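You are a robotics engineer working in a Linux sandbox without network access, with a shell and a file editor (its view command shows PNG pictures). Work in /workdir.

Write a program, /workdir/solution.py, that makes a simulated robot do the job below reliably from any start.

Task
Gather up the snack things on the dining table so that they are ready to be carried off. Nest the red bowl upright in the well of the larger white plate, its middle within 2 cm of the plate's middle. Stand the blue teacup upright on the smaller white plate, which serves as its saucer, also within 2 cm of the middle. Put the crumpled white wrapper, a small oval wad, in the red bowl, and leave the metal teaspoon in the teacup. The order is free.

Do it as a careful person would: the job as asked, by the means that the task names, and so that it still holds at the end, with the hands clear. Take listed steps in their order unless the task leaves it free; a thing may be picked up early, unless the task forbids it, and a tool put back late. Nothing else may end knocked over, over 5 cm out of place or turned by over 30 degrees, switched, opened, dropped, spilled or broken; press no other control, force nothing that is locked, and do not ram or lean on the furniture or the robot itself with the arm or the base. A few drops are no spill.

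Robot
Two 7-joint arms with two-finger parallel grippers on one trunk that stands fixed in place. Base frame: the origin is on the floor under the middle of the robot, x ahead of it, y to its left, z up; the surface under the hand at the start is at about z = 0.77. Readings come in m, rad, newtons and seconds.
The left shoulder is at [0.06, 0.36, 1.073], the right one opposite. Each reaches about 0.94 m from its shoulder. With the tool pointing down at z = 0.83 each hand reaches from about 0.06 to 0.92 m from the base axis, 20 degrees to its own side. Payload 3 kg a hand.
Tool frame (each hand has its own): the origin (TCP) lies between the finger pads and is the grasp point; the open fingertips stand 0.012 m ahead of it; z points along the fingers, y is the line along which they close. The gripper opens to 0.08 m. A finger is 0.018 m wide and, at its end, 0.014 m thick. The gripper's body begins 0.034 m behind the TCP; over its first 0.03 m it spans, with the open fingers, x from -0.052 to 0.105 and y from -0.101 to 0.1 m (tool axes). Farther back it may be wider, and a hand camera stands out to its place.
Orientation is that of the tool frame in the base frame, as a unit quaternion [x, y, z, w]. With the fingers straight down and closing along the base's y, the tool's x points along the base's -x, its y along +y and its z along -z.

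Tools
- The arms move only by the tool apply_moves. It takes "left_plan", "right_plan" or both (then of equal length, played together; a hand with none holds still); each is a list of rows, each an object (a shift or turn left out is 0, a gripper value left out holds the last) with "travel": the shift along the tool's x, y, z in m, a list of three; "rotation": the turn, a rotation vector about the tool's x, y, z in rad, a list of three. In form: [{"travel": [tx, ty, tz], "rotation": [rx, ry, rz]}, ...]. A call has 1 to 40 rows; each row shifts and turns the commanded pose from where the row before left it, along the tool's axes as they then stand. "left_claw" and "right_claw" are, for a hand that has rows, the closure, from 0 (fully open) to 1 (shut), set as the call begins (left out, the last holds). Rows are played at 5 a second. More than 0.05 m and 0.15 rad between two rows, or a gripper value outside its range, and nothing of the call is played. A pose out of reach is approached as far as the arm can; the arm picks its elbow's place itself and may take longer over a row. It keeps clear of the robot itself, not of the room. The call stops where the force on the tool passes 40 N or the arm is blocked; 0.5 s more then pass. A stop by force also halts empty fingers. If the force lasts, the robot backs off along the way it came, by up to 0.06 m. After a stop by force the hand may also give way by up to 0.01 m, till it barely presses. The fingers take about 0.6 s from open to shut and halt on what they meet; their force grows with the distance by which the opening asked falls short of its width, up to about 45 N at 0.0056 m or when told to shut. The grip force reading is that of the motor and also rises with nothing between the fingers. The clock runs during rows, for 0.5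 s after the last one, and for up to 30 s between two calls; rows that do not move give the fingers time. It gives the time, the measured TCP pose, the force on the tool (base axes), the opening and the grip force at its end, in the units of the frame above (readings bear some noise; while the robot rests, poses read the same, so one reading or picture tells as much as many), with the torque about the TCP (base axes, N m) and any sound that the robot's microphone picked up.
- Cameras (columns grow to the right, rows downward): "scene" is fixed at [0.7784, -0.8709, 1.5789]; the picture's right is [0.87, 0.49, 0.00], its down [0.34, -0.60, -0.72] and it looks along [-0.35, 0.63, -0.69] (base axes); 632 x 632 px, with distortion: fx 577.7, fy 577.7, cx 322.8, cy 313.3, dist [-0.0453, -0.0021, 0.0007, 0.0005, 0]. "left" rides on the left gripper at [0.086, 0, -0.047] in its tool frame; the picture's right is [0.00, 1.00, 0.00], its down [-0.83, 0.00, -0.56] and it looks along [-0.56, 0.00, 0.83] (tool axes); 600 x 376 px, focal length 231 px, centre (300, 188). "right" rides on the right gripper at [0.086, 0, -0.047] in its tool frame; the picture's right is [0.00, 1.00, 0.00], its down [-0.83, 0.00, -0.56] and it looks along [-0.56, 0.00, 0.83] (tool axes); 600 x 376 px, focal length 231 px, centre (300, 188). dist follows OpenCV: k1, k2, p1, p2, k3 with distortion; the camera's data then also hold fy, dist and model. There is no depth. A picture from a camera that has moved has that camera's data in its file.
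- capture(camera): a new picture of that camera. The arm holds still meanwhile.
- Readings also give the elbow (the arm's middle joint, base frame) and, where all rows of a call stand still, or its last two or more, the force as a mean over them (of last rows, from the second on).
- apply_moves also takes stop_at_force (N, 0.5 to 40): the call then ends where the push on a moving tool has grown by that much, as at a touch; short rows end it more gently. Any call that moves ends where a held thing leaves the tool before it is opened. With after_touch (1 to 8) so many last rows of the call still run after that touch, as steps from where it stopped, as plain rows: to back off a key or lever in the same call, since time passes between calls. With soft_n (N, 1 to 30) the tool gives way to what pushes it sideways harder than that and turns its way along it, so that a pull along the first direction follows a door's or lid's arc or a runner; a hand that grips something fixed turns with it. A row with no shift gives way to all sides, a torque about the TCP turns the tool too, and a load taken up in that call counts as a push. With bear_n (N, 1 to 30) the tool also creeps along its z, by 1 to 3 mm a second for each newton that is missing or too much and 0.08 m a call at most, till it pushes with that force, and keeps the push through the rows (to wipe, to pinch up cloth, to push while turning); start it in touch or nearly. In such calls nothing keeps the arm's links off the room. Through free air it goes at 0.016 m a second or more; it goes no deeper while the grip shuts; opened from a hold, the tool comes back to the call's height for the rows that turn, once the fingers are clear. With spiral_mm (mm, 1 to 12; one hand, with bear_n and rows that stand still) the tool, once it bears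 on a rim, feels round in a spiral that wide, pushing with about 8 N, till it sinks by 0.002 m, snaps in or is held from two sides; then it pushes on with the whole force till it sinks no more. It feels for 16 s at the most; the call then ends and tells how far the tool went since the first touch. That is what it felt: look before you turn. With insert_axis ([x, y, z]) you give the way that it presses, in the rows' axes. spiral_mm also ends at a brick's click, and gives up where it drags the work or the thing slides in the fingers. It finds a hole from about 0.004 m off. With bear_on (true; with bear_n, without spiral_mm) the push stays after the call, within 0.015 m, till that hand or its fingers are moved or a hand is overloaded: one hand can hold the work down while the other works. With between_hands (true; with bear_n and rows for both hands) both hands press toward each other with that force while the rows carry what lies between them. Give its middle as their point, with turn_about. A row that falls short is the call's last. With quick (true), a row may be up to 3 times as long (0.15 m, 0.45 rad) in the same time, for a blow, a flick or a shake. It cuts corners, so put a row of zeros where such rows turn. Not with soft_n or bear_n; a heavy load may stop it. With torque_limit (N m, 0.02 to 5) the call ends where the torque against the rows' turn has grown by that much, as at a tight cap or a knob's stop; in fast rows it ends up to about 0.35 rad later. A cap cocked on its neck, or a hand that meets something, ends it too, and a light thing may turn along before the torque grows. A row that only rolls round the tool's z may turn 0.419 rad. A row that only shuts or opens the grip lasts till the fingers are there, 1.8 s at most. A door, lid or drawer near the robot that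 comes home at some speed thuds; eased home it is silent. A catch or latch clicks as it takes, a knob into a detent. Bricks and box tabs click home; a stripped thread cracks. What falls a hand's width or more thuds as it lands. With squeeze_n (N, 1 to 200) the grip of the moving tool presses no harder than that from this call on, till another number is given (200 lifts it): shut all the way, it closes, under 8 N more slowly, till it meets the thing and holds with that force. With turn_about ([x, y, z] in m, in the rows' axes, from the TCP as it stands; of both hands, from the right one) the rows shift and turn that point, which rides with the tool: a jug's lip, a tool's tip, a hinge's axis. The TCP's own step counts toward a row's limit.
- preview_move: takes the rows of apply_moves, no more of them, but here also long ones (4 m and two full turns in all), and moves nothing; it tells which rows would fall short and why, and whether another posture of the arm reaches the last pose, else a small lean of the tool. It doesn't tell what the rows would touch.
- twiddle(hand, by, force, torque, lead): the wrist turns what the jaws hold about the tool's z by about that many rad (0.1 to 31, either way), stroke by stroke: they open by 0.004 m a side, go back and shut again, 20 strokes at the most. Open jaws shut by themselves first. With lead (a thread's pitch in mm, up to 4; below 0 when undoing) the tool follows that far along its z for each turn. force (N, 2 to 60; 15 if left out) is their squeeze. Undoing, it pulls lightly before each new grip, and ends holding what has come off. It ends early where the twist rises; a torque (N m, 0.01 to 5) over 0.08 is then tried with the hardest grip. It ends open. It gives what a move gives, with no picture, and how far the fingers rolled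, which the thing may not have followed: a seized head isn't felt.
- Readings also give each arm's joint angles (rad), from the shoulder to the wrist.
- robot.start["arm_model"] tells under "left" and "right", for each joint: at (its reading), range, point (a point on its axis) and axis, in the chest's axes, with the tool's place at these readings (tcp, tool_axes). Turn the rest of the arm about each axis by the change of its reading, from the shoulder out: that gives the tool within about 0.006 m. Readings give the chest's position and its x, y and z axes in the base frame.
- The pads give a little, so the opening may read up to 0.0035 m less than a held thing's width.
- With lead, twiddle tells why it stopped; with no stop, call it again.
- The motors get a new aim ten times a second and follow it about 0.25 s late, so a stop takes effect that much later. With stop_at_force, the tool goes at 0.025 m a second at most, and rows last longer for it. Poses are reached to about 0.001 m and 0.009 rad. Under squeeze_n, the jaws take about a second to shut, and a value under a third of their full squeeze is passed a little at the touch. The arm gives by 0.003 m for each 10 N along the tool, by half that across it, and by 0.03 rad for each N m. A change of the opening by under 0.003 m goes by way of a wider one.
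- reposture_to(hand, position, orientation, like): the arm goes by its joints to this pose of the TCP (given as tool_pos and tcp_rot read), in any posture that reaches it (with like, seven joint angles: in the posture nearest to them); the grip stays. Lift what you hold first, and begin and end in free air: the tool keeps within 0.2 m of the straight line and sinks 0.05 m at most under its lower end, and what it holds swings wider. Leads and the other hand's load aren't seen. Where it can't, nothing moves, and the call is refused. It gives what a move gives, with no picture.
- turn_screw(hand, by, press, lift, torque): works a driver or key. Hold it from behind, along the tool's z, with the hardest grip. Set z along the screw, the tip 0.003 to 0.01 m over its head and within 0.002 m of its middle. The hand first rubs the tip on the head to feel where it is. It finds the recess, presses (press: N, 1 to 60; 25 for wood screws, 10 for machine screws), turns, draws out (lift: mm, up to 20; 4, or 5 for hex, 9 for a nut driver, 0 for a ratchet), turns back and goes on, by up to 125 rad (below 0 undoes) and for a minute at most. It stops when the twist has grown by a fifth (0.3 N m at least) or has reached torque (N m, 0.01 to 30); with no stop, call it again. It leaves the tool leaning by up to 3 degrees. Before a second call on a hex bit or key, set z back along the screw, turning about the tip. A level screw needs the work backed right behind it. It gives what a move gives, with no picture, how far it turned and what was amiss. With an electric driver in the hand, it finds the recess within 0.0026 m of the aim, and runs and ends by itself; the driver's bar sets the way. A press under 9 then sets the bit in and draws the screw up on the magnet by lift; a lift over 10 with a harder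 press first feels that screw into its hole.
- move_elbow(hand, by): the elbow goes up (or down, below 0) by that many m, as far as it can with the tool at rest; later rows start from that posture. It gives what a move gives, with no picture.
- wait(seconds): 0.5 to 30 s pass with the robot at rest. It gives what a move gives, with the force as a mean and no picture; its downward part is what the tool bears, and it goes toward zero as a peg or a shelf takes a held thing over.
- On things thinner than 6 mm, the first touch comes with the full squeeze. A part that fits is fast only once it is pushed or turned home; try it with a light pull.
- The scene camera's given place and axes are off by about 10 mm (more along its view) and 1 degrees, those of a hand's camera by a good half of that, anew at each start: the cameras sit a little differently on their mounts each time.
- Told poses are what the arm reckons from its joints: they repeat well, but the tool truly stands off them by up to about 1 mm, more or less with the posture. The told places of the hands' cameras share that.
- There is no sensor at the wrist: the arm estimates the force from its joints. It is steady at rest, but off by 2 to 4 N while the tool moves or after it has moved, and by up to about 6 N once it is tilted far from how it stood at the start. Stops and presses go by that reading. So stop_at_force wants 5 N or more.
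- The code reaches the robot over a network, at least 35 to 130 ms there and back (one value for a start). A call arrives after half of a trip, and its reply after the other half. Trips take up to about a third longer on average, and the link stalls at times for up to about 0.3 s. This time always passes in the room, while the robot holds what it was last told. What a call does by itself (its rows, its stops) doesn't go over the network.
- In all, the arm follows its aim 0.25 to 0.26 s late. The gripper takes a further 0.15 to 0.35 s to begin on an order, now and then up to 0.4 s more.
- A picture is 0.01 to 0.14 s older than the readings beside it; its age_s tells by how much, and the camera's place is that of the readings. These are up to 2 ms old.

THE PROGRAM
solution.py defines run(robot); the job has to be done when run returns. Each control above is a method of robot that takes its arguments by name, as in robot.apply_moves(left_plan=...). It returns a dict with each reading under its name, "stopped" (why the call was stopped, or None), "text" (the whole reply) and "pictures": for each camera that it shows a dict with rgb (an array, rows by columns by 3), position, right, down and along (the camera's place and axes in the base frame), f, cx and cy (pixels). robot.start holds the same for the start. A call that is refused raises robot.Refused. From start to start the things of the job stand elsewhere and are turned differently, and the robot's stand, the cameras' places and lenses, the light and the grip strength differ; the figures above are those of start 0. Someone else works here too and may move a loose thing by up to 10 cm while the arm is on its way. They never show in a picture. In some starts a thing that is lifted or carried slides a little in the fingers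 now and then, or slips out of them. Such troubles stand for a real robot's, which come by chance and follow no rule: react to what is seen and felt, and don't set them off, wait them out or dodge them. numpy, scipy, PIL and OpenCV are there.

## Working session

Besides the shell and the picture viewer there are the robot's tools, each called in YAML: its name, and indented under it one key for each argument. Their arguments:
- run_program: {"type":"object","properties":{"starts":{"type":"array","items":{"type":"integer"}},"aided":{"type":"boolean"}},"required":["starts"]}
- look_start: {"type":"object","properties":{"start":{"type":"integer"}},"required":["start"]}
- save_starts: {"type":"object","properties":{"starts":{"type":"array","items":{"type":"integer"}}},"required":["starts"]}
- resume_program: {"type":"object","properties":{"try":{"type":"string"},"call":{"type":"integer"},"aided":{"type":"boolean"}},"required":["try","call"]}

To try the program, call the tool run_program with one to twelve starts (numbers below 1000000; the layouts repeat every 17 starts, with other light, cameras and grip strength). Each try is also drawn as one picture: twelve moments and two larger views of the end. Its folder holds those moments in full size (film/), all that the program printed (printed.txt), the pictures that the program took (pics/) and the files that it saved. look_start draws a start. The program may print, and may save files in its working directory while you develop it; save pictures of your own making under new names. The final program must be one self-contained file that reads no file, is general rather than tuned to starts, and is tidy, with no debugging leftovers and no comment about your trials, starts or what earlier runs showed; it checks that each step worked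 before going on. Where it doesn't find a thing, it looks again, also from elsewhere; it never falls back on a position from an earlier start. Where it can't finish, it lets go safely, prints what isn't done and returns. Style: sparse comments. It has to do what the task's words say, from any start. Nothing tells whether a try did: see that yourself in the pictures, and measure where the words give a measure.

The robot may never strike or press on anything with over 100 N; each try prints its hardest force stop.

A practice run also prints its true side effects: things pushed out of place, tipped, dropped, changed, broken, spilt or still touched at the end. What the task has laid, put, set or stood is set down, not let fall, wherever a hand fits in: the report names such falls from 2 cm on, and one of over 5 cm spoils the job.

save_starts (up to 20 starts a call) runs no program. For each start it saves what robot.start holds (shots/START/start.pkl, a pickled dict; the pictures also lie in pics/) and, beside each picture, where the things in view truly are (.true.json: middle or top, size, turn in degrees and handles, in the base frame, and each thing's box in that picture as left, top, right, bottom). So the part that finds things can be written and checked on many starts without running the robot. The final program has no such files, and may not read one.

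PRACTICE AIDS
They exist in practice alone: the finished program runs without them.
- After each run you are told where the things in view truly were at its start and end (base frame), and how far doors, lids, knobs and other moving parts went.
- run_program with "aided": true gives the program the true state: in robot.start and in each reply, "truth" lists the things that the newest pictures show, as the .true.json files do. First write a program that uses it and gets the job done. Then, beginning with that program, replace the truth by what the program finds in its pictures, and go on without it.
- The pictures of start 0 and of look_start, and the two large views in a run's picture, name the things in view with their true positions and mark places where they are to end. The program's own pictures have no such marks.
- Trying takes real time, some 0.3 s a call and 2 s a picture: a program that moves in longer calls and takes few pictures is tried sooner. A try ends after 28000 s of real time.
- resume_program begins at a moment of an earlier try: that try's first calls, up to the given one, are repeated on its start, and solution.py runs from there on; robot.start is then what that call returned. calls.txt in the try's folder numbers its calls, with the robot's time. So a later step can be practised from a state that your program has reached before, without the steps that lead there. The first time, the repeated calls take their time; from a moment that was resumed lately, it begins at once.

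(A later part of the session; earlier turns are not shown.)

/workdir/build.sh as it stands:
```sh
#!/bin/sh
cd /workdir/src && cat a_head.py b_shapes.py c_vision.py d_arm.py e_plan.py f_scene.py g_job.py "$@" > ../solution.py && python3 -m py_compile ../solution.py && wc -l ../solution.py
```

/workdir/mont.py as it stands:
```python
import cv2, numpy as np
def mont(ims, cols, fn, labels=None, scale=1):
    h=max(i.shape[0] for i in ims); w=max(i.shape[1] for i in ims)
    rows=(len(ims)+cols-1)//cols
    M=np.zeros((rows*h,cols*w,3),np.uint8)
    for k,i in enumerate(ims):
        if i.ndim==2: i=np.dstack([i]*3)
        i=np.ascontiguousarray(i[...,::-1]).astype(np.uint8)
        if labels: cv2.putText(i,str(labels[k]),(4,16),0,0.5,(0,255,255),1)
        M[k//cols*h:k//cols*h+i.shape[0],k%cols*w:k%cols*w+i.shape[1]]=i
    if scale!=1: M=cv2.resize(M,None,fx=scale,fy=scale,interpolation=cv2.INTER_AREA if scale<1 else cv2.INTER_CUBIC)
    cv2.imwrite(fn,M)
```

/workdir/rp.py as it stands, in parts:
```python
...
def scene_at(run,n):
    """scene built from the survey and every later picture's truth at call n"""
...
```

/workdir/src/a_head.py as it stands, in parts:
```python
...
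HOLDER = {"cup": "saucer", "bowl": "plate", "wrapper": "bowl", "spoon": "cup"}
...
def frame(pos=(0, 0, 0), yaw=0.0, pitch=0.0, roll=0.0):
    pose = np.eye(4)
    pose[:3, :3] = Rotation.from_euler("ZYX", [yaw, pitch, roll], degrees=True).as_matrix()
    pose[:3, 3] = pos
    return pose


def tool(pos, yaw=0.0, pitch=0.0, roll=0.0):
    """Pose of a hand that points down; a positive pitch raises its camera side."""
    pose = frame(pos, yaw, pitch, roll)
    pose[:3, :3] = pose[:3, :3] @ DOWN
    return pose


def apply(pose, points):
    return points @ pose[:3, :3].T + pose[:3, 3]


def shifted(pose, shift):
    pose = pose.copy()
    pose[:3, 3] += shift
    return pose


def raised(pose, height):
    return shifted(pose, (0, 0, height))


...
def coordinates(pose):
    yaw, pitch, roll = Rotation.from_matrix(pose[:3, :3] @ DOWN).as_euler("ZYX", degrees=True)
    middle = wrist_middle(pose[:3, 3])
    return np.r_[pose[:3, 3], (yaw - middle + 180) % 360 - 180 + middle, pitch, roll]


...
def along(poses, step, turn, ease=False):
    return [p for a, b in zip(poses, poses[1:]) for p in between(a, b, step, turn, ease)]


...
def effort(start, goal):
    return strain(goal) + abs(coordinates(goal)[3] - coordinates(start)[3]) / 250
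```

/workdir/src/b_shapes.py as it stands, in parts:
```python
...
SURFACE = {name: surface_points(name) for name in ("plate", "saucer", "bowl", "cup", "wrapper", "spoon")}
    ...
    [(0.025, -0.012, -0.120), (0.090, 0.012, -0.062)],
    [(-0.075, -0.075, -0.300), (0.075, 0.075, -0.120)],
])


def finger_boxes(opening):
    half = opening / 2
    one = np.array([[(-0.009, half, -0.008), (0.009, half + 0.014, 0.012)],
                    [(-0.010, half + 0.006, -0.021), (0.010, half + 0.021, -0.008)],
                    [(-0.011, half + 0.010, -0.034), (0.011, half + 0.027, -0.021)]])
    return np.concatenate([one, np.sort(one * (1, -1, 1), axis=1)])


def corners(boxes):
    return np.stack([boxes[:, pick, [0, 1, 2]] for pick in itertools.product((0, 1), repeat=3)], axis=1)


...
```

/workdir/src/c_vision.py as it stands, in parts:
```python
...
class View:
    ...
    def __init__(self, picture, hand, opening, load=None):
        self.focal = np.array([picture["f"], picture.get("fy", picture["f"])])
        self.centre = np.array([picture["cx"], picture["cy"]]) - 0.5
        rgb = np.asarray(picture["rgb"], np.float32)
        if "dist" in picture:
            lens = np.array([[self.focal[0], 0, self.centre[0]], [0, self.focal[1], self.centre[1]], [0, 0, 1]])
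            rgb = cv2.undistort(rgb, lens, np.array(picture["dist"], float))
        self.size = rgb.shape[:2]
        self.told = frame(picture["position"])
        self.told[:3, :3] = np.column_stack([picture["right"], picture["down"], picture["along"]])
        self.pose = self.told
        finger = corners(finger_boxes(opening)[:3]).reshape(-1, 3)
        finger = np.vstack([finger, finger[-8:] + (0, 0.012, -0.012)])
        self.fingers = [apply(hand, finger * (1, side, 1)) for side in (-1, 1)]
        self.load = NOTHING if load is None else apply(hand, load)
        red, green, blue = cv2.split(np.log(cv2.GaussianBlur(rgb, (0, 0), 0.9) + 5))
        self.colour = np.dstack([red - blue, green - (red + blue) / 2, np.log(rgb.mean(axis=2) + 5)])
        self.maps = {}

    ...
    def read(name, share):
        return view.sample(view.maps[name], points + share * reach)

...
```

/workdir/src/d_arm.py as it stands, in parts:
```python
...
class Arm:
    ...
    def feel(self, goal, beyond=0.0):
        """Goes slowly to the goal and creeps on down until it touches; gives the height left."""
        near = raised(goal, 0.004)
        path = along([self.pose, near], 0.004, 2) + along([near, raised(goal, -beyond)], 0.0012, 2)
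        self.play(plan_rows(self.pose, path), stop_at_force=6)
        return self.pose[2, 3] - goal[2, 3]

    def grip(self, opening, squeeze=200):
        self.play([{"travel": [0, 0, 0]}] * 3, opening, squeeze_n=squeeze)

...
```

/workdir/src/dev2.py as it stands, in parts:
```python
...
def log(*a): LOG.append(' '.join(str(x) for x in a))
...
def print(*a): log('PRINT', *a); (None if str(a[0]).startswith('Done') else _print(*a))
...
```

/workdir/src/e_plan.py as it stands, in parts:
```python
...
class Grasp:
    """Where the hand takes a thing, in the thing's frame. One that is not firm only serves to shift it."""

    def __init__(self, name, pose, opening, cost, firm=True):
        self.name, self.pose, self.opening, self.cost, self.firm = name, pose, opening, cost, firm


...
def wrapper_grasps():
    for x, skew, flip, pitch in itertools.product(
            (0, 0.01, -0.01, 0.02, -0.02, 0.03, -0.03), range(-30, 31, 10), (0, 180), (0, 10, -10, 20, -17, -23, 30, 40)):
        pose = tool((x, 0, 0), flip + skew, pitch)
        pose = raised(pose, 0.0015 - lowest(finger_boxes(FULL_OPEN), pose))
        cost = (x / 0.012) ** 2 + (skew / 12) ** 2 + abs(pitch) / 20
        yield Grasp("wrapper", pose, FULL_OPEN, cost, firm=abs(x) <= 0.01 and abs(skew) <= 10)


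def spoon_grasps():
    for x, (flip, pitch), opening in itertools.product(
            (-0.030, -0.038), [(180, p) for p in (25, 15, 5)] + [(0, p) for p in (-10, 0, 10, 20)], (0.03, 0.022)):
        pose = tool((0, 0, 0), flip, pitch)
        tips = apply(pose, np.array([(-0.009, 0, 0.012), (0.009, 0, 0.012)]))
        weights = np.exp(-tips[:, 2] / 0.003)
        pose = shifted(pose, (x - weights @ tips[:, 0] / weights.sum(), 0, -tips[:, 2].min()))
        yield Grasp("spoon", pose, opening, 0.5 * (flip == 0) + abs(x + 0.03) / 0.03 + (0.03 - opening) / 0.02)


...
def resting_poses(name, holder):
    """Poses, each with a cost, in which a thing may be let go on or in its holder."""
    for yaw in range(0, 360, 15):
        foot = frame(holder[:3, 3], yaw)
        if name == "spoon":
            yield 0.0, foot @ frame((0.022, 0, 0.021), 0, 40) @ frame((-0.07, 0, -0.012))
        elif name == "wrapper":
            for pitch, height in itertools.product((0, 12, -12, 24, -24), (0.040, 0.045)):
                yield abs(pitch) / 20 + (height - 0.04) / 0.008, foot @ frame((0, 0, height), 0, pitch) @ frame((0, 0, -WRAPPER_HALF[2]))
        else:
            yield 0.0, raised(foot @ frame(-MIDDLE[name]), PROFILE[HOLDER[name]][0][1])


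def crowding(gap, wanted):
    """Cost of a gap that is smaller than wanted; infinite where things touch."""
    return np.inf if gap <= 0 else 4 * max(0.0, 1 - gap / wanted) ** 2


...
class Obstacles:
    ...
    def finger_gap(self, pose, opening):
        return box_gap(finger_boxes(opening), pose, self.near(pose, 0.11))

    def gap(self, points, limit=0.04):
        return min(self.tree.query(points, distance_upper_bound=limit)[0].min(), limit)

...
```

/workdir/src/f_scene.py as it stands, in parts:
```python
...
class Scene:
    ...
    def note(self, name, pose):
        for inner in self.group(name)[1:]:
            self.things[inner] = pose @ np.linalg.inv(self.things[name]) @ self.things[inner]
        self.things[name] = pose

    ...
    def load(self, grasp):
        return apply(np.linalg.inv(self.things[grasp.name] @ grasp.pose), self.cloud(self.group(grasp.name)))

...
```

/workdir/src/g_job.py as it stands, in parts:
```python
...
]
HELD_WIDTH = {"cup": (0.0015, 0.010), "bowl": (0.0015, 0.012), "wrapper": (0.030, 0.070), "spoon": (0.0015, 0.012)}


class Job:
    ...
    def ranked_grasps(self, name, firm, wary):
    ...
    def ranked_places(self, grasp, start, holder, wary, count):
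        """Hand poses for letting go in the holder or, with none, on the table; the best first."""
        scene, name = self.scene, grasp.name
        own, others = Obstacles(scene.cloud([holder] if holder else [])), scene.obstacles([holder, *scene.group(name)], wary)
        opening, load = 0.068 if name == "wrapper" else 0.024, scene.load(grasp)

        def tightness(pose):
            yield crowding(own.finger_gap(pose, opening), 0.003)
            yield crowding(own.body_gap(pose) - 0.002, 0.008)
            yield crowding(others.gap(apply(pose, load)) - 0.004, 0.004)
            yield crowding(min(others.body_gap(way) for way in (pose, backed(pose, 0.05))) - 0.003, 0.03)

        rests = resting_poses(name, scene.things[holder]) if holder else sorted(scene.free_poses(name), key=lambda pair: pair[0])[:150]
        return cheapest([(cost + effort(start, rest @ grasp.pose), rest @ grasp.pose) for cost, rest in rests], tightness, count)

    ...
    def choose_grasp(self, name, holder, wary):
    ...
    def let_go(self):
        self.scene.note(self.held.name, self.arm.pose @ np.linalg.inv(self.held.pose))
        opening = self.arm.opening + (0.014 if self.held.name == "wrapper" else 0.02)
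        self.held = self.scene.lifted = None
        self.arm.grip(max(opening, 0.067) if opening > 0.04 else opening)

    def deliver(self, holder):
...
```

```bash
cd /workdir/src && python3 - <<'E'
def sub(f,a,b):
    s=open(f).read(); assert s.count(a)==1,(f,a,s.count(a)); open(f,'w').write(s.replace(a,b))
sub('d_arm.py','''        near = raised(goal, 0.004)
        path = along([self.pose, near], 0.004, 2) + along([near, raised(goal, -beyond)], 0.0012, 2)
''','''        near = raised(goal, 0.003)
        path = along([self.pose, near, near], 0.004, 2) + along([near, raised(goal, -beyond)], 0.0006, 2)
''')
sub('e_plan.py','''    """Where the hand takes a thing, in the thing's frame. One that is not firm only serves to shift it."""

    def __init__(self, name, pose, opening, cost, firm=True):
        self.name, self.pose, self.opening, self.cost, self.firm = name, pose, opening, cost, firm
''','''    """Where the hand takes a thing, in the thing's frame, and where it holds it once the jaws have lined it up.

    A grasp that is not firm only serves to shift the thing into the open.
    """

    def __init__(self, name, pose, opening, cost, firm=True, hold=None):
        self.name, self.pose, self.opening, self.cost, self.firm = name, pose, opening, cost, firm
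        self.hold = pose if hold is None else hold
''')
sub('e_plan.py','''0.0015 - lowest''','''0.003 - lowest''')
sub('e_plan.py','''def spoon_grasps():
    for x, (flip, pitch), opening in itertools.product(
            (-0.030, -0.038), [(180, p) for p in (25, 15, 5)] + [(0, p) for p in (-10, 0, 10, 20)], (0.03, 0.022)):
        pose = tool((0, 0, 0), flip, pitch)
        tips = apply(pose, np.array([(-0.009, 0, 0.012), (0.009, 0, 0.012)]))
        weights = np.exp(-tips[:, 2] / 0.003)
        pose = shifted(pose, (x - weights @ tips[:, 0] / weights.sum(), 0, -tips[:, 2].min()))
        yield Grasp("spoon", pose, opening, 0.5 * (flip == 0) + abs(x + 0.03) / 0.03 + (0.03 - opening) / 0.02)
''','''def pinch(x, flip, pitch, skew=0):
    """A hand whose fingertips stand on the ground on either side of the spoon at x."""
    pose = tool((0, 0, 0), flip, pitch)
    tips = apply(pose, np.array([(-0.009, 0, 0.012), (0.009, 0, 0.012)]))
    weights = np.exp(-tips[:, 2] / 0.003)
    return frame((x, 0, 0), skew) @ shifted(pose, (-weights @ tips[:, 0] / weights.sum(), 0, -tips[:, 2].min()))


def spoon_grasps():
    for x, (flip, pitch), opening in itertools.product(
            (-0.030, -0.038), [(180, p) for p in (25, 15, 5)] + [(0, p) for p in (-10, 0, 10, 20)], (0.03, 0.022)):
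        yield Grasp("spoon", pinch(x, flip, pitch), opening, 0.5 * (flip == 0) + abs(x + 0.03) / 0.03 + (0.03 - opening) / 0.02)
    for x, flip, pitch, skew in itertools.product((0.005, -0.01, -0.025), (0, 180), (0, 15, -17, 30, 42), (0, 25, -25, 45, -45)):
        yield Grasp("spoon", pinch(x, flip, pitch, skew), 0.026 + abs(skew) / 2200, (skew / 25) ** 2 + abs(pitch) / 25,
                    firm=False, hold=pinch(x, flip, pitch))
''')
sub('e_plan.py','(0.040, 0.045)):\n                yield abs(pitch) / 20 + (height - 0.04) / 0.008,','(0.046, 0.051)):\n                yield abs(pitch) / 20 + (height - 0.046) / 0.008,')
sub('e_plan.py','min(self.tree.query(points, distance_upper_bound=limit)[0].min(), limit)','min(np.min(self.tree.query(points, distance_upper_bound=limit)[0]), limit)')
sub('f_scene.py','self.things[grasp.name] @ grasp.pose','self.things[grasp.name] @ grasp.hold')
sub('g_job.py','''        opening, load = 0.068 if name == "wrapper" else 0.024, scene.load(grasp)
''','''        opening, load = (self.arm.opening if self.held else sum(HELD_WIDTH[name]) / 2) + RELEASE[name], scene.load(grasp)
''')
sub('g_job.py','''            yield crowding(own.finger_gap(pose, opening), 0.003)
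''','''            yield crowding(own.finger_gap(pose, opening) - 0.002, 0.004)
''')
sub('g_job.py','''[(cost + effort(start, rest @ grasp.pose), rest @ grasp.pose) for''','''[(cost + effort(start, rest @ grasp.hold), rest @ grasp.hold) for''')
sub('g_job.py','''        self.scene.note(self.held.name, self.arm.pose @ np.linalg.inv(self.held.pose))
        opening = self.arm.opening + (0.014 if self.held.name == "wrapper" else 0.02)
        self.held = self.scene.lifted = None
        self.arm.grip(max(opening, 0.067) if opening > 0.04 else opening)
''','''        self.scene.note(self.held.name, self.arm.pose @ np.linalg.inv(self.held.hold))
        opening = self.arm.opening + RELEASE[self.held.name]
        self.held = self.scene.lifted = None
        self.arm.grip(opening)
        if self.arm.opening < opening - 0.0008:
            # Fingers that press outward on the bowl would lift it.
            self.arm.grip(self.arm.opening - 0.0035)
''')
sub('g_job.py','''"wrapper": (0.030, 0.070), "spoon": (0.0015, 0.012)}
''','''"wrapper": (0.034, 0.066), "spoon": (0.0012, 0.012)}
RELEASE = {"cup": 0.02, "bowl": 0.02, "wrapper": 0.014, "spoon": 0.018}
''')
sub('b_shapes.py','''    half = opening / 2
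    one = np.array([[(-0.009, half, -0.008), (0.009, half + 0.014, 0.012)],
                    [(-0.010, half + 0.006, -0.021), (0.010, half + 0.021, -0.008)],
                    [(-0.011, half + 0.010, -0.034), (0.011, half + 0.027, -0.021)]])
    return np.concatenate([one, np.sort(one * (1, -1, 1), axis=1)])
''','''    one = FINGER_BOXES + (0, opening / 2, 0)
    return np.concatenate([one, np.sort(one * (1, -1, 1), axis=1)])
''')
sub('b_shapes.py','''    [(-0.075, -0.075, -0.300), (0.075, 0.075, -0.120)],
])
''','''    [(-0.075, -0.075, -0.300), (0.075, 0.075, -0.120)],
])
FINGER_BOXES = np.array([
    [(-0.009, 0.000, 0.002), (0.009, 0.0145, 0.012)],
    [(-0.009, 0.000, -0.008), (0.009, 0.0175, 0.002)],
    [(-0.010, 0.006, -0.014), (0.010, 0.0205, -0.008)],
    [(-0.010, 0.006, -0.021), (0.010, 0.0235, -0.014)],
    [(-0.011, 0.010, -0.034), (0.011, 0.0270, -0.021)],
])
''')
sub('c_vision.py','''        finger = corners(finger_boxes(opening)[:3]).reshape(-1, 3)
''','''        finger = corners(FINGER_BOXES).reshape(-1, 3) + (0, opening / 2, 0)
''')
E
../build.sh dev2.py; cd ..; python3 - <<'E'
from rp import *
for h in (0.0385,0.046,0.051):
  out=[]
  for op in (0.058,0.063,0.066,0.069):
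    own=S.Obstacles(S.SURFACE['bowl']); g=next(S.wrapper_grasps()); p=S.frame((0,0,h-0.0155))@g.pose
    out.append(round(own.finger_gap(p,op)*1000,1))
  print(h,round(p[2,3],4),out)
for run,n,name in (('010_start6',90,'spoon'),('010_start3',66,'wrapper'),('010_start2',66,'wrapper')):
    j,vs=scene_at(run,n)
    for wary,holder in [(True,S.HOLDER[name]),(True,None),(False,S.HOLDER[name]),(False,None)]:
        g=j.choose_grasp(name,holder,wary)
        if g: print([ (round(c,1),S.coordinates(p).round(2).tolist()) for c,p in j.ranked_places(g,j.scene.things[name]@g.pose,holder,wary,2)], [round(c,1) for c,_ in j.ranked_grasps(name,bool(holder),wary)][:5]); break
    print('\n'.join(S.LOG))
E
```

```text
1373 ../solution.py
0.0385 0.038 [5.3, 3.1, 2.0, 1.1]
0.046 0.0455 [7.3, 5.4, 4.3, 3.7]
0.051 0.0505 [10.2, 7.8, 6.3, 4.9]
[(np.float64(0.7), [0.47, -0.3, 0.78, 13.76, -17.0, -0.0]), (np.float64(0.7), [0.47, -0.32, 0.78, 13.76, -17.0, -0.0])] [np.float64(1.0), np.float64(1.0), np.float64(1.1), np.float64(1.3), np.float64(1.9)]
   GRASP spoon cup True None 0.1s
   GRASP spoon None True ([-0.013, 0.0, 0.014, 180.0, -17.0, 0.0], 0.7, [0.54, -0.31, 0.78, 13.76, -17.0, 0.0]) 1.5s
[(np.float64(1.7), [0.59, -0.17, 0.79, 22.48, -23.0, 0.0]), (np.float64(1.7), [0.57, -0.17, 0.79, 22.48, -23.0, 0.0])] [np.float64(11.1), np.float64(12.0), np.float64(12.8), np.float64(13.6)]
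   GRASP wrapper bowl True None 0.5s
   GRASP wrapper None True ([-0.02, 0.0, 0.018, -20.0, -23.0, 0.0], 6.7, [0.62, -0.29, 0.79, 22.48, -23.0, -0.0]) 2.5s
[(np.float64(1.3), [0.56, -0.34, 0.79, 34.17, -17.0, 0.0]), (np.float64(1.5), [0.56, -0.32, 0.79, 34.17, -17.0, 0.0])] [np.float64(6.4), np.float64(7.3), np.float64(7.4), np.float64(7.6), np.float64(7.9)]
   GRASP wrapper bowl True None 0.7s
   GRASP wrapper None True ([0.0, 0.0, 0.017, -20.0, -17.0, 0.0], 3.6, [0.6, -0.36, 0.79, 34.17, -17.0, 0.0]) 3.3s
```

run_program:
  starts: [3,6,2,12,13,16,7,14]
  aided: true

```text
start 3: the program ran to its end; ended at 214 s after 153 calls; force stops 0; side effects: none; picture: runs/011_start3/film.png
truly, at the start (base frame, m): stoneware bowl middle [0.71, 0.0, 0.801], turned 0.0 degrees; dinner plate middle [0.45, 0.008, 0.782], turned 90.0 degrees; teacup middle [0.352, -0.371, 0.801], turned 90.0 degrees; dessert plate middle [0.56, -0.54, 0.78], turned 0.0 degrees; crumpled wrapper middle [0.639, -0.277, 0.785], turned -140.0 degrees; teaspoon middle [0.441, -0.27, 0.777], turned 172.0 degrees
truly, at the end (base frame, m): stoneware bowl middle [0.448, 0.013, 0.806], turned 8.0 degrees; dinner plate middle [0.45, 0.008, 0.782], turned 90.0 degrees; teacup middle [0.564, -0.533, 0.806], turned 90.0 degrees; dessert plate middle [0.56, -0.54, 0.78], turned 0.0 degrees; crumpled wrapper middle [0.447, 0.017, 0.81], turned -145.0 degrees; teaspoon middle [0.598, -0.554, 0.831], turned 164.0 degrees
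wrapper: the fingers did not close on the wrapper

start 6: the program ran to its end; ended at 196 s after 141 calls; force stops 0; side effects: none; picture: runs/011_start6/film.png
truly, at the start (base frame, m): stoneware bowl middle [0.66, -0.05, 0.801], turned 0.0 degrees; dinner plate middle [0.362, -0.074, 0.782], turned -179.0 degrees; teacup middle [0.34, -0.488, 0.801], turned 90.0 degrees; dessert plate middle [0.51, -0.59, 0.78], turned 0.0 degrees; crumpled wrapper middle [0.568, -0.206, 0.785], turned -64.0 degrees; teaspoon middle [0.529, -0.311, 0.777], turned -166.0 degrees; holiday card box middle [0.764, -0.252, 0.814], turned 12.0 degrees
truly, at the end (base frame, m): stoneware bowl middle [0.362, -0.073, 0.806], turned 2.0 degrees; dinner plate middle [0.362, -0.074, 0.782], turned -179.0 degrees; teacup middle [0.516, -0.583, 0.806], turned 73.0 degrees; dessert plate middle [0.51, -0.59, 0.78], turned 0.0 degrees; crumpled wrapper middle [0.36, -0.075, 0.81], turned -44.0 degrees; teaspoon middle [0.545, -0.584, 0.831], turned -164.0 degrees; padded mailer middle [0.763, -0.359, 0.871], turned 25.0 degrees; card file box middle [0.709, -0.469, 0.812], turned 12.0 degrees

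start 2: the program ran to its end; ended at 167 s after 124 calls; force stops 0; side effects: none; picture: runs/011_start2/film.png
truly, at the start (base frame, m): stoneware bowl middle [0.71, 0.0, 0.801], turned 0.0 degrees; dinner plate middle [0.436, -0.084, 0.782], turned 169.0 degrees; teacup middle [0.401, -0.421, 0.801], turned 90.0 degrees; dessert plate middle [0.56, -0.54, 0.78], turned 0.0 degrees; crumpled wrapper middle [0.605, -0.361, 0.785], turned 51.0 degrees; teaspoon middle [0.393, -0.303, 0.777], turned -164.0 degrees; holiday card box middle [0.814, -0.202, 0.814], turned 12.0 degrees; padded mailer middle [0.813, -0.309, 0.871], turned 25.0 degrees; glasses case middle [0.35, -0.812, 0.839], turned 19.0 degrees; stapled statement middle [0.974, 0.066, 0.777], turned 89.0 degrees; stapled statement middle [0.986, 0.073, 0.783], turned 101.0 degrees; small envelope middle [0.997, 0.037, 0.786], turned 10.0 degrees; catalog middle [0.989, 0.068, 0.78], turned 71.0 degrees
truly, at the end (base frame, m): stoneware bowl middle [0.431, -0.078, 0.806], turned 7.0 degrees; dinner plate middle [0.436, -0.084, 0.782], turned 169.0 degrees; teacup middle [0.558, -0.536, 0.806], turned 78.0 degrees; dessert plate middle [0.56, -0.54, 0.78], turned 0.0 degrees; crumpled wrapper middle [0.432, -0.082, 0.816], turned 86.0 degrees; teaspoon middle [0.588, -0.539, 0.831], turned -165.0 degrees

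start 12: the program ran to its end; ended at 178 s after 124 calls; force stops 0; side effects: none; picture: runs/011_start12/film.png
truly, at the start (base frame, m): stoneware bowl middle [0.71, 0.0, 0.801], turned 0.0 degrees; dinner plate middle [0.48, -0.07, 0.782], turned 0.0 degrees; teacup middle [0.39, -0.438, 0.801], turned 90.0 degrees; dessert plate middle [0.56, -0.54, 0.78], turned 0.0 degrees; crumpled wrapper middle [0.574, -0.349, 0.785], turned 0.0 degrees; teaspoon middle [0.443, -0.257, 0.777], turned -19.0 degrees; glasses case middle [0.35, -0.812, 0.839], turned 19.0 degrees; file folder middle [0.329, -0.853, 0.812], turned 12.0 degrees; card file box middle [0.759, -0.419, 0.812], turned 12.0 degrees; file folder middle [0.34, -0.883, 0.801], turned 4.0 degrees
truly, at the end (base frame, m): stoneware bowl middle [0.476, -0.063, 0.806], turned 10.0 degrees; dinner plate middle [0.48, -0.07, 0.782], turned 0.0 degrees; teacup middle [0.56, -0.537, 0.806], turned 76.0 degrees; dessert plate middle [0.56, -0.54, 0.78], turned 0.0 degrees; crumpled wrapper middle [0.476, -0.067, 0.811], turned 4.0 degrees; teaspoon middle [0.525, -0.539, 0.831], turned -16.0 degrees

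start 13: the program ran to its end; ended at 173 s after 124 calls; force stops 0; side effects: none; picture: runs/011_start13/film.png
truly, at the start (base frame, m): stoneware bowl middle [0.71, 0.0, 0.801], turned 0.0 degrees; dinner plate middle [0.457, -0.023, 0.782], turned 23.0 degrees; teacup middle [0.363, -0.433, 0.801], turned 90.0 degrees; dessert plate middle [0.56, -0.54, 0.78], turned 0.0 degrees; crumpled wrapper middle [0.56, -0.274, 0.785], turned -171.0 degrees; teaspoon middle [0.4, -0.248, 0.777], turned 14.0 degrees; holiday card box middle [0.814, -0.202, 0.814], turned 12.0 degrees; padded mailer middle [0.813, -0.309, 0.871], turned 25.0 degrees
truly, at the end (base frame, m): stoneware bowl middle [0.454, -0.017, 0.806], turned 8.0 degrees; dinner plate middle [0.457, -0.023, 0.782], turned 23.0 degrees; teacup middle [0.565, -0.533, 0.806], turned 74.0 degrees; dessert plate middle [0.56, -0.54, 0.78], turned 0.0 degrees; crumpled wrapper middle [0.455, -0.015, 0.81], turned -180.0 degrees; teaspoon middle [0.528, -0.551, 0.831], turned 15.0 degrees

start 16: the program ran to its end; ended at 166 s after 124 calls; force stops 0; side effects: none; picture: runs/011_start16/film.png
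truly, at the start (base frame, m): stoneware bowl middle [0.71, 0.0, 0.801], turned 0.0 degrees; dinner plate middle [0.48, -0.07, 0.782], turned 0.0 degrees; teacup middle [0.408, -0.435, 0.801], turned 90.0 degrees; dessert plate middle [0.56, -0.54, 0.78], turned 0.0 degrees; crumpled wrapper middle [0.56, -0.344, 0.785], turned 54.0 degrees; teaspoon middle [0.403, -0.284, 0.777], turned -101.0 degrees; holiday card box middle [0.814, -0.202, 0.814], turned 12.0 degrees; padded mailer middle [0.813, -0.309, 0.871], turned 25.0 degrees; card file box middle [0.759, -0.419, 0.812], turned 12.0 degrees; glasses case middle [0.35, -0.812, 0.839], turned 19.0 degrees
truly, at the end (base frame, m): stoneware bowl middle [0.476, -0.063, 0.806], turned 10.0 degrees; dinner plate middle [0.48, -0.07, 0.782], turned 0.0 degrees; teacup middle [0.557, -0.533, 0.806], turned 92.0 degrees; dessert plate middle [0.56, -0.54, 0.78], turned 0.0 degrees; crumpled wrapper middle [0.478, -0.064, 0.814], turned 56.0 degrees; teaspoon middle [0.567, -0.513, 0.831], turned -106.0 degrees

start 7: the program ran to its end; ended at 500 s after 634 calls; force stops 0; side effects: glasses wrap was dropped, not set down; crumpled wrapper was let fall 8 cm into its place; picture: runs/011_start7/film.png
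truly, at the start (base frame, m): stoneware bowl middle [0.71, -0.05, 0.801], turned 0.0 degrees; dinner plate middle [0.465, -0.091, 0.782], turned -78.0 degrees; teacup middle [0.39, -0.488, 0.801], turned 90.0 degrees; dessert plate middle [0.56, -0.59, 0.78], turned 0.0 degrees; crumpled wrapper middle [0.6, -0.299, 0.785], turned -16.0 degrees; teaspoon middle [0.398, -0.298, 0.777], turned -167.0 degrees; holiday card box middle [0.814, -0.252, 0.814], turned 12.0 degrees
truly, at the end (base frame, m): stoneware bowl middle [0.463, -0.087, 0.806], turned 9.0 degrees; dinner plate middle [0.465, -0.091, 0.782], turned -78.0 degrees; teacup middle [0.562, -0.576, 0.806], turned 95.0 degrees; dessert plate middle [0.566, -0.581, 0.78], turned 5.0 degrees; crumpled wrapper middle [0.499, -0.151, 0.793], turned 32.0 degrees; teaspoon middle [0.593, -0.578, 0.829], turned -161.0 degrees
cup: the cup is not where it was
wrapper: a move was stopped in row 10 (right hand): the held thing left the tool
wrapper: there is no room to take the wrapper
wrapper: there is no room to take the wrapper
wrapper: there is no room to take the wrapper
wrapper: there is no room to take the wrapper
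NOT done: wrapper in the bowl

start 14: the program ran to its end; ended at 163 s after 124 calls; force stops 0; side effects: none; picture: runs/011_start14/film.png
truly, at the start (base frame, m): stoneware bowl middle [0.66, 0.0, 0.801], turned 0.0 degrees; dinner plate middle [0.43, -0.07, 0.782], turned 0.0 degrees; teacup middle [0.34, -0.438, 0.801], turned 90.0 degrees; dessert plate middle [0.51, -0.54, 0.78], turned 0.0 degrees; crumpled wrapper middle [0.403, -0.315, 0.785], turned -153.0 degrees; teaspoon middle [0.334, -0.23, 0.777], turned 1.0 degrees; glasses case middle [0.3, -0.812, 0.839], turned 19.0 degrees; card file box middle [0.709, -0.419, 0.812], turned 12.0 degrees; padded mailer middle [0.763, -0.309, 0.871], turned 25.0 degrees
truly, at the end (base frame, m): stoneware bowl middle [0.43, -0.07, 0.806], turned 0.0 degrees; dinner plate middle [0.43, -0.07, 0.782], turned 0.0 degrees; teacup middle [0.516, -0.533, 0.806], turned 75.0 degrees; dessert plate middle [0.51, -0.54, 0.78], turned 0.0 degrees; crumpled wrapper middle [0.429, -0.067, 0.81], turned -151.0 degrees; teaspoon middle [0.479, -0.544, 0.83], turned -1.0 degrees; padded mailer middle [0.763, -0.309, 0.871], turned 25.0 degrees; card file box middle [0.709, -0.419, 0.812], turned 12.0 degrees
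```

```bash
cd /workdir && cat > lg.sh <<'E'
#!/bin/sh
# lg.sh run from-pattern lines
grep -v "capture$" runs/$1/log.txt | grep -v "GONE? .* False 0.[5-9]\|GONE? .* False 1" | grep -m1 -B${4:-0} -A$3 "$2" | sed 's/ (right hand): the force on the tool changed by as much as was asked/ touch/; s/eze_n=200.00 //; s/stopped in //' | cut -c1-170
E
chmod +x lg.sh; ./lg.sh 011_start7 "PRINT cup" 22 4; echo ...; ./lg.sh 011_start7 "PRINT wrapper" 16 7; echo ...; ./lg.sh 011_start3 "PRINT wrapper" 22 9
```

```text
   GRASP cup saucer True ([-0.02, 0.035, 0.049, 30.0, 0.0, -5.356], 0.0, [0.35, -0.52, 0.82, 120.0, 0.0, -5.36]) 0.2s
24 36.7 r 4 _claw=0.57 [0.3474, -0.5239, 0.9045] w 0.0343 0.1 F [0.2, 0.5, 0.9]    
26 38.3 r 4  [0.3521, -0.5204, 0.854] w 0.0343 0.1 F [-0.1, -0.3, 0.3]    
   GONE? cup True 0.09/0.87 shift 4.9 err 93.4 yaw -1 tilt 0 z 0.908
PRINT cup: the cup is not where it was
28 40.7 r 8  [0.3474, -0.5229, 0.9346] w 0.0343 0.1 F [1.5, -0.4, 1.0]    
30 43.3 r 3 _claw=0.00 [0.4066, -0.5262, 0.9882] w 0.0798 0.0 F [1.1, 0.0, 0.3]    
   FIND cup 1 True ['0.73/1.0', '0.25/1.0', '0.09/1.0', '0.22/1.0'] [ 0.473 -0.456  0.771] 90 0 err 1.0 yaw -1 tilt 0 0.2s
   PLACED? cup False 159.5
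   GRASP cup saucer True ([-0.02, 0.035, 0.049, 30.0, 0.0, -5.356], 0.0, [0.44, -0.48, 0.82, 120.0, 0.0, -5.36]) 0.2s
33 45.5 r 4 _claw=0.57 [0.4312, -0.4799, 0.9036] w 0.0338 0.1 F [-0.5, 0.2, 0.4]    
35 47.1 r 3  [0.436, -0.4781, 0.8547] w 0.0338 0.2 F [0.4, 0.8, 0.3]    
37 51.0 r 16 force=6.00 [0.4381, -0.4758, 0.8195] w 0.0338 0.0 F [0.5, 0.1, 0.1]    
38 52.7 r 3 _claw=1.00 [0.4387, -0.4752, 0.821] w 0.0039 28.5 F [1.1, 1.6, 3.5]    
39 55.2 r 6  [0.4372, -0.4761, 0.8471] w 0.0039 28.4 F [0.4, 0.8, -1.3] rel[-10, -43, 25] tilt 3   
   PLACE saucer [0.525, -0.615, 0.825, 120.0, 0.0, -5.356] 0.0s
42 58.3 r 11  [0.5254, -0.6142, 0.8596] w 0.0039 28.0 F [0.1, 0.9, -0.4] rel[-10, -43, 25] tilt 3   
44 62.5 r 22 force=6.00 [0.5246, -0.6151, 0.8266] w 0.0039 28.2 F [0.4, -0.2, 1.4] rel[-10, -42, 24] tilt 2 row 17 touch  
46 64.2 r 3 _claw=0.70 [0.5247, -0.6151, 0.8266] w 0.0239 0.1 F [0.4, 0.0, 1.4]    
47 66.0 r 6  [0.5192, -0.6175, 0.8863] w 0.0239 0.0 F [0.7, 0.1, 0.5]    
49 67.8 r 4 _claw=0.00 [0.5582, -0.588, 0.9994] w 0.0796 0.1 F [-0.6, 0.3, -0.8]    
   FIND cup 1 True ['0.93/1.0', '0.24/1.0', '0.15/1.0', '0.93/1.0'] [ 0.556 -0.596  0.776] 90 0 err 1.8 yaw -1 tilt 0 0.2s
   GONE? spoon False 0.41/0.25 shift 4.4 err 1.1 yaw -0 tilt 0 z 1.083
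   FIND saucer 1 True ['0.86/1.0', '0.14/0.5', '0.15/0.7', '0.86/1.0'] [ 0.56  -0.59   0.771] 0 0 err 0.6 yaw 0 tilt 0 0.1s
   PLACED? cup True 7.3
52 72.1 r 14 _claw=0.00 [0.707, -0.0444, 0.9911] w 0.0796 0.0 F [-0.1, 0.0, 0.9]    
   FIND bowl 1 True ['0.80/1.0', '0.79/1.0', '0.80/1.0', '0.79/1.0'] [ 0.71  -0.049  0.771] 0 0 err 1.2 yaw 0 tilt 0 0.1s
...
79 106.4 r 4  [0.5905, -0.2967, 0.8209] w 0.08 0.1 F [-0.3, 0.5, 0.8]    
81 110.2 r 15 force=6.00 [0.5956, -0.2992, 0.7878] w 0.08 0.0 F [-0.2, 0.3, 1.8]    
82 116.0 r 3 eze_n=3.00 _claw=0.62 [0.5958, -0.2994, 0.7873] w 0.0547 1.2 F [0.0, 0.2, 1.3]    
83 117.2 r 3 eze_n=14.00 _claw=0.40 [0.5959, -0.2995, 0.7877] w 0.049 5.9 F [0.1, 0.2, 0.9]    
84 119.0 r 6  [0.5929, -0.2981, 0.815] w 0.049 6.3 F [-0.7, 2.0, 0.6] rel[-3, -1, 3] tilt 1   
   PLACE bowl [0.464, -0.087, 0.822, -15.0, 2.0, -0.0] 0.1s
87 121.8 r 11  [0.5068, -0.1594, 0.9002] w 0.0467 0.1 F [0.4, 0.9, 1.0] rel[9, 6, 108] tilt 141 row 10 (right hand): the held thing left the tool; the commanded pose is n
PRINT wrapper: a move was row 10 (right hand): the held thing left the tool
88 123.4 r 3 _claw=0.24 [0.5073, -0.1596, 0.8999] w 0.0607 0.0 F [0.5, 0.9, 0.5]    
89 125.6 r 8  [0.5072, -0.1598, 0.9794] w 0.0607 0.0 F [0.0, -0.1, 0.6]    
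91 127.5 r 6 _claw=0.00 [0.5098, -0.1619, 1.0864] w 0.0798 0.1 F [0.0, -0.2, 0.2]    
   FIND wrapper 1 True ['0.61/0.6', '0.53/0.7', '0.55/0.7', '0.29/0.7'] [ 0.493 -0.591  0.786] 108 12 err 439.6 yaw 76 tilt 141 0.3s
94 132.1 r 17 _claw=0.00 [0.5072, -0.2016, 1.1021] w 0.0798 0.1 F [-1.1, 0.3, -0.2]    
   FIND wrapper 2 False ['0.46/0.6', '0.37/2.0', '0.38/1.3', '0.46/0.6'] 0.4s
   FIND bowl 1 True ['0.83/1.0', '0.83/1.0', '0.83/1.0', '0.83/1.0'] [ 0.463 -0.088  0.776] 0 0 err 1.2 yaw -9 tilt 0 0.2s
   NESTED wrapper 0.07/0.9
   FIND wrapper 1 False ['0.41/1.0', '0.41/0.8', '0.35/1.0', '0.00/0.0'] 0.2s
   FIND bowl 1 True ['0.83/1.0', '0.83/1.0', '0.83/1.0', '0.83/1.0'] [ 0.463 -0.088  0.776] 0 0 err 1.2 yaw -9 tilt 0 0.2s
   NESTED wrapper 0.07/0.9
97 136.8 r 13 _claw=0.00 [0.5702, -0.1594, 1.1478] w 0.0798 0.1 F [0.3, 0.4, 0.3]    
   FIND wrapper 2 False ['0.50/1.0', '0.35/1.5', '0.35/1.0', '0.46/0.7'] 0.5s
   FIND bowl 1 True ['0.80/1.0', '0.80/1.0', '0.80/1.0', '0.80/1.0'] [ 0.463 -0.087  0.776] 0 0 err 0.7 yaw -9 tilt 0 0.2s
   NESTED wrapper 0.06/0.8
   FIND wrapper 1 False ['0.49/0.7', '0.37/0.7', '0.50/0.8', '0.55/0.6'] 0.3s
...
   FIND wrapper 1 True ['0.75/1.0', '0.59/0.5', '0.17/0.6', '0.75/1.0'] [ 0.638 -0.279  0.769] 44 0 err 2.3 yaw -176 tilt 0 0.2s
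   PLACED? wrapper False 347.2
   GRASP wrapper bowl True None 0.4s
   GRASP wrapper None True ([-0.02, 0.0, 0.018, -20.0, -23.0, 0.0], 6.7, [0.62, -0.29, 0.79, 23.92, -23.0, 0.0]) 2.1s
68 94.1 r 5 _claw=0.00 [0.5932, -0.3064, 0.8647] w 0.08 0.1 F [-0.4, 1.8, -0.1]    
70 95.6 r 4  [0.6108, -0.2985, 0.8181] w 0.08 0.1 F [-0.9, 0.1, 0.5]    
72 99.4 r 16 force=6.00 [0.6243, -0.2921, 0.7866] w 0.08 0.0 F [-0.4, 1.0, 0.8]    
73 103.0 r 3 eze_n=3.00 _claw=0.62 [0.6242, -0.292, 0.7867] w 0.0608 5.1 F [-0.4, 0.9, 0.4]    
74 105.2 r 3 eze_n=14.00 _claw=0.33 [0.6243, -0.2913, 0.7891] w 0.0544 1.5 F [-0.5, 1.4, 1.0]  row 3 (right hand): the held thing left the tool; the commanded pose is no 
PRINT wrapper: the fingers did not close on the wrapper
75 107.3 r 8  [0.606, -0.3002, 0.8648] w 0.0536 0.1 F [-2.3, 0.2, 0.4]    
77 109.0 r 5 _claw=0.00 [0.581, -0.3122, 0.9599] w 0.0796 0.0 F [-1.3, 0.5, -0.7]    
   FIND wrapper 1 True ['0.79/1.0', '0.60/0.6', '0.16/0.6', '0.78/1.0'] [ 0.641 -0.285  0.769] 31 0 err 2.5 yaw -177 tilt 0 0.3s
   PLACED? wrapper False 354.0
   GRASP wrapper bowl True None 0.6s
   GRASP wrapper None True ([-0.02, 0.0, 0.018, -10.0, -23.0, -0.0], 4.6, [0.62, -0.3, 0.79, 21.04, -23.0, 0.0]) 3.1s
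80 114.8 r 5 _claw=0.00 [0.5928, -0.3076, 0.8635] w 0.0796 0.1 F [-2.6, -0.3, -0.7]    
82 116.0 r 3  [0.612, -0.3004, 0.8193] w 0.0796 0.0 F [-2.0, 0.5, -0.1]    
84 119.9 r 16 force=6.00 [0.6248, -0.2946, 0.7858] w 0.0796 0.0 F [-1.7, 1.4, -0.1]    
85 123.8 r 3 eze_n=3.00 _claw=0.62 [0.6248, -0.2944, 0.786] w 0.0544 4.0 F [-1.8, 0.7, 1.6]    
86 125.1 r 3 eze_n=14.00 _claw=0.41 [0.6247, -0.2943, 0.7862] w 0.0488 7.5 F [-1.5, 2.0, 1.8]    
87 126.9 r 6  [0.6177, -0.2972, 0.812] w 0.0492 5.6 F [-1.0, 2.5, -1.2] rel[-22, 2, 11] tilt 2   
   PLACE None [0.563, -0.17, 0.786, 21.042, -23.0, 0.0] 0.1s
89 129.0 r 7  [0.5623, -0.1708, 0.808] w 0.0492 5.7 F [-1.4, 0.9, -0.3] rel[-21, 1, 11] tilt 2   
90 132.3 r 18 force=6.00 [0.5633, -0.1694, 0.7884] w 0.0492 5.3 F [-0.4, 0.6, -1.0] rel[-22, 2, 12] tilt 2 row 14 touch  
91 133.9 r 3 _claw=0.21 [0.5633, -0.1694, 0.7884] w 0.0632 0.1 F [-0.1, 0.6, -1.6]    
92 135.4 r 5  [0.5412, -0.1778, 0.8436] w 0.0632 0.0 F [-1.3, 0.0, -0.5]    
94 137.9 r 8 _claw=0.00 [0.5843, -0.1575, 0.9737] w 0.08 0.0 F [-1.2, -1.0, 0.9]    
   FIND wrapper 1 True ['0.86/1.0', '0.83/1.0', '0.66/0.4', '0.85/1.0'] [ 0.584 -0.163  0.769] 25 0 err 3.6 yaw -177 tilt 0 0.2s
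   PLACED? wrapper False 221.1
   GRASP wrapper bowl True ([0.0, 0.0, 0.015, 0.0, 0.0, 0.0], 0.0, [0.58, -0.16, 0.78, 24.78, 0.0, 0.0]) 0.9s
97 140.9 r 5 _claw=0.00 [0.5846, -0.1621, 0.869] w 0.08 0.0 F [-0.1, -0.2, -0.7]    
```

```bash
cd /workdir && python3 - <<'E'
import pickle,numpy as np,cv2
from mont import mont
st,L=pickle.load(open('runs/011_start7/log.pkl','rb'))
last=None
for n,(k,kw,r) in enumerate(L,1):
    for t in r.get('truth',[]):
        if 'dessert' in t['name'] and t['centre']!=last: print(n,k,r.get('time_s'),r.get('right_tool_pos'),t['centre'],t['yaw']); last=t['centre']
print([t for t in L[94][2]['truth'] if 'wrap' in t['name']])
ims=[L[n-1][2]['pictures']['right']['rgb'] for n in (92,95)]
cv2.imwrite('v/a.png',np.hstack(ims)[...,::-1])
E
grep -n "FIND wrapper.*True" runs/011_start7/log.txt | cut -c1-150 | sed -n '3,9p'; grep -n "GRASP\|PRINT" runs/011_start7/log.txt | cut -c1-130 | sed -n '6,16p'
```

```text
1 apply_moves 3.0 [0.3425, -0.436, 1.0459] [0.56, -0.59, 0.78] 0.0
181 apply_moves 274.5 [0.4885, -0.5686, 0.7899] [0.563, -0.587, 0.78] 1.0
182 apply_moves 276.1 [0.4884, -0.5695, 0.7897] [0.565, -0.581, 0.78] 5.0
183 apply_moves 277.9 [0.4833, -0.5569, 0.8117] [0.566, -0.581, 0.78] 5.0
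[{'name': 'crumpled wrapper', 'centre': [0.499, -0.151, 0.793], 'size': [0.105, 0.062, 0.031], 'yaw': 32.0, 'tilt': 141, 'foot_top_z': [0.76, 0.826]}]
137:   FIND wrapper 1 True ['0.61/0.6', '0.53/0.7', '0.55/0.7', '0.29/0.7'] [ 0.493 -0.591  0.786] 108 12 err 439.6 yaw 76 tilt 141 0.3s
196:   FIND wrapper 1 True ['0.52/0.8', '0.35/1.0', '0.17/0.5', '0.64/0.6'] [ 0.492 -0.595  0.771] 95 0 err 444.2 yaw 63 tilt 141 0.3s
317:   FIND wrapper 1 True ['0.37/1.0', '0.32/1.0', '0.16/0.4', '0.63/0.6'] [ 0.492 -0.598  0.771] 97 0 err 447.0 yaw 65 tilt 141 0.3s
420:   FIND wrapper 1 True ['0.66/0.5', '0.53/0.6', '0.18/0.8', '0.00/1.0'] [ 0.125 -0.371  0.771] 110 0 err 434.3 yaw 78 tilt 141 0.2s
637:   FIND wrapper 1 True ['0.63/0.5', '0.52/0.8', '0.50/0.6', '0.65/0.5'] [ 0.125 -0.372  0.771] 110 0 err 434.7 yaw 78 tilt 141 0.3s
854:   FIND wrapper 1 True ['0.61/0.5', '0.53/0.6', '0.52/0.8', '0.60/0.5'] [ 0.124 -0.371  0.771] 112 0 err 435.0 yaw 80 tilt 141 0.3s
132:PRINT wrapper: a move was stopped in row 10 (right hand): the held thing left the tool
202:   GRASP wrapper bowl True None 0.3s
203:   GRASP wrapper None True None 1.3s
204:   GRASP wrapper bowl False None 0.3s
205:   GRASP wrapper None False None 1.2s
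206:PRINT wrapper: there is no room to take the wrapper
213:   GRASP spoon cup True ([-0.027, 0.0, 0.014, 180.0, 15.0, 0.0], 0.0, [0.43, -0.29, 0.78, 12.9, 15.0, -0.0]) 0.2s
322:   GRASP wrapper bowl True None 0.4s
323:   GRASP wrapper None True ([0.03, 0.0, 0.018, 20.0, 40.0, 0.0], 11.0, [0.49, -0.57, 0.79, 116.87, 40.0, 0.0]) 1.4s
450:   GRASP wrapper bowl True None 0.9s
475:   GRASP wrapper None True None 1.3s
```

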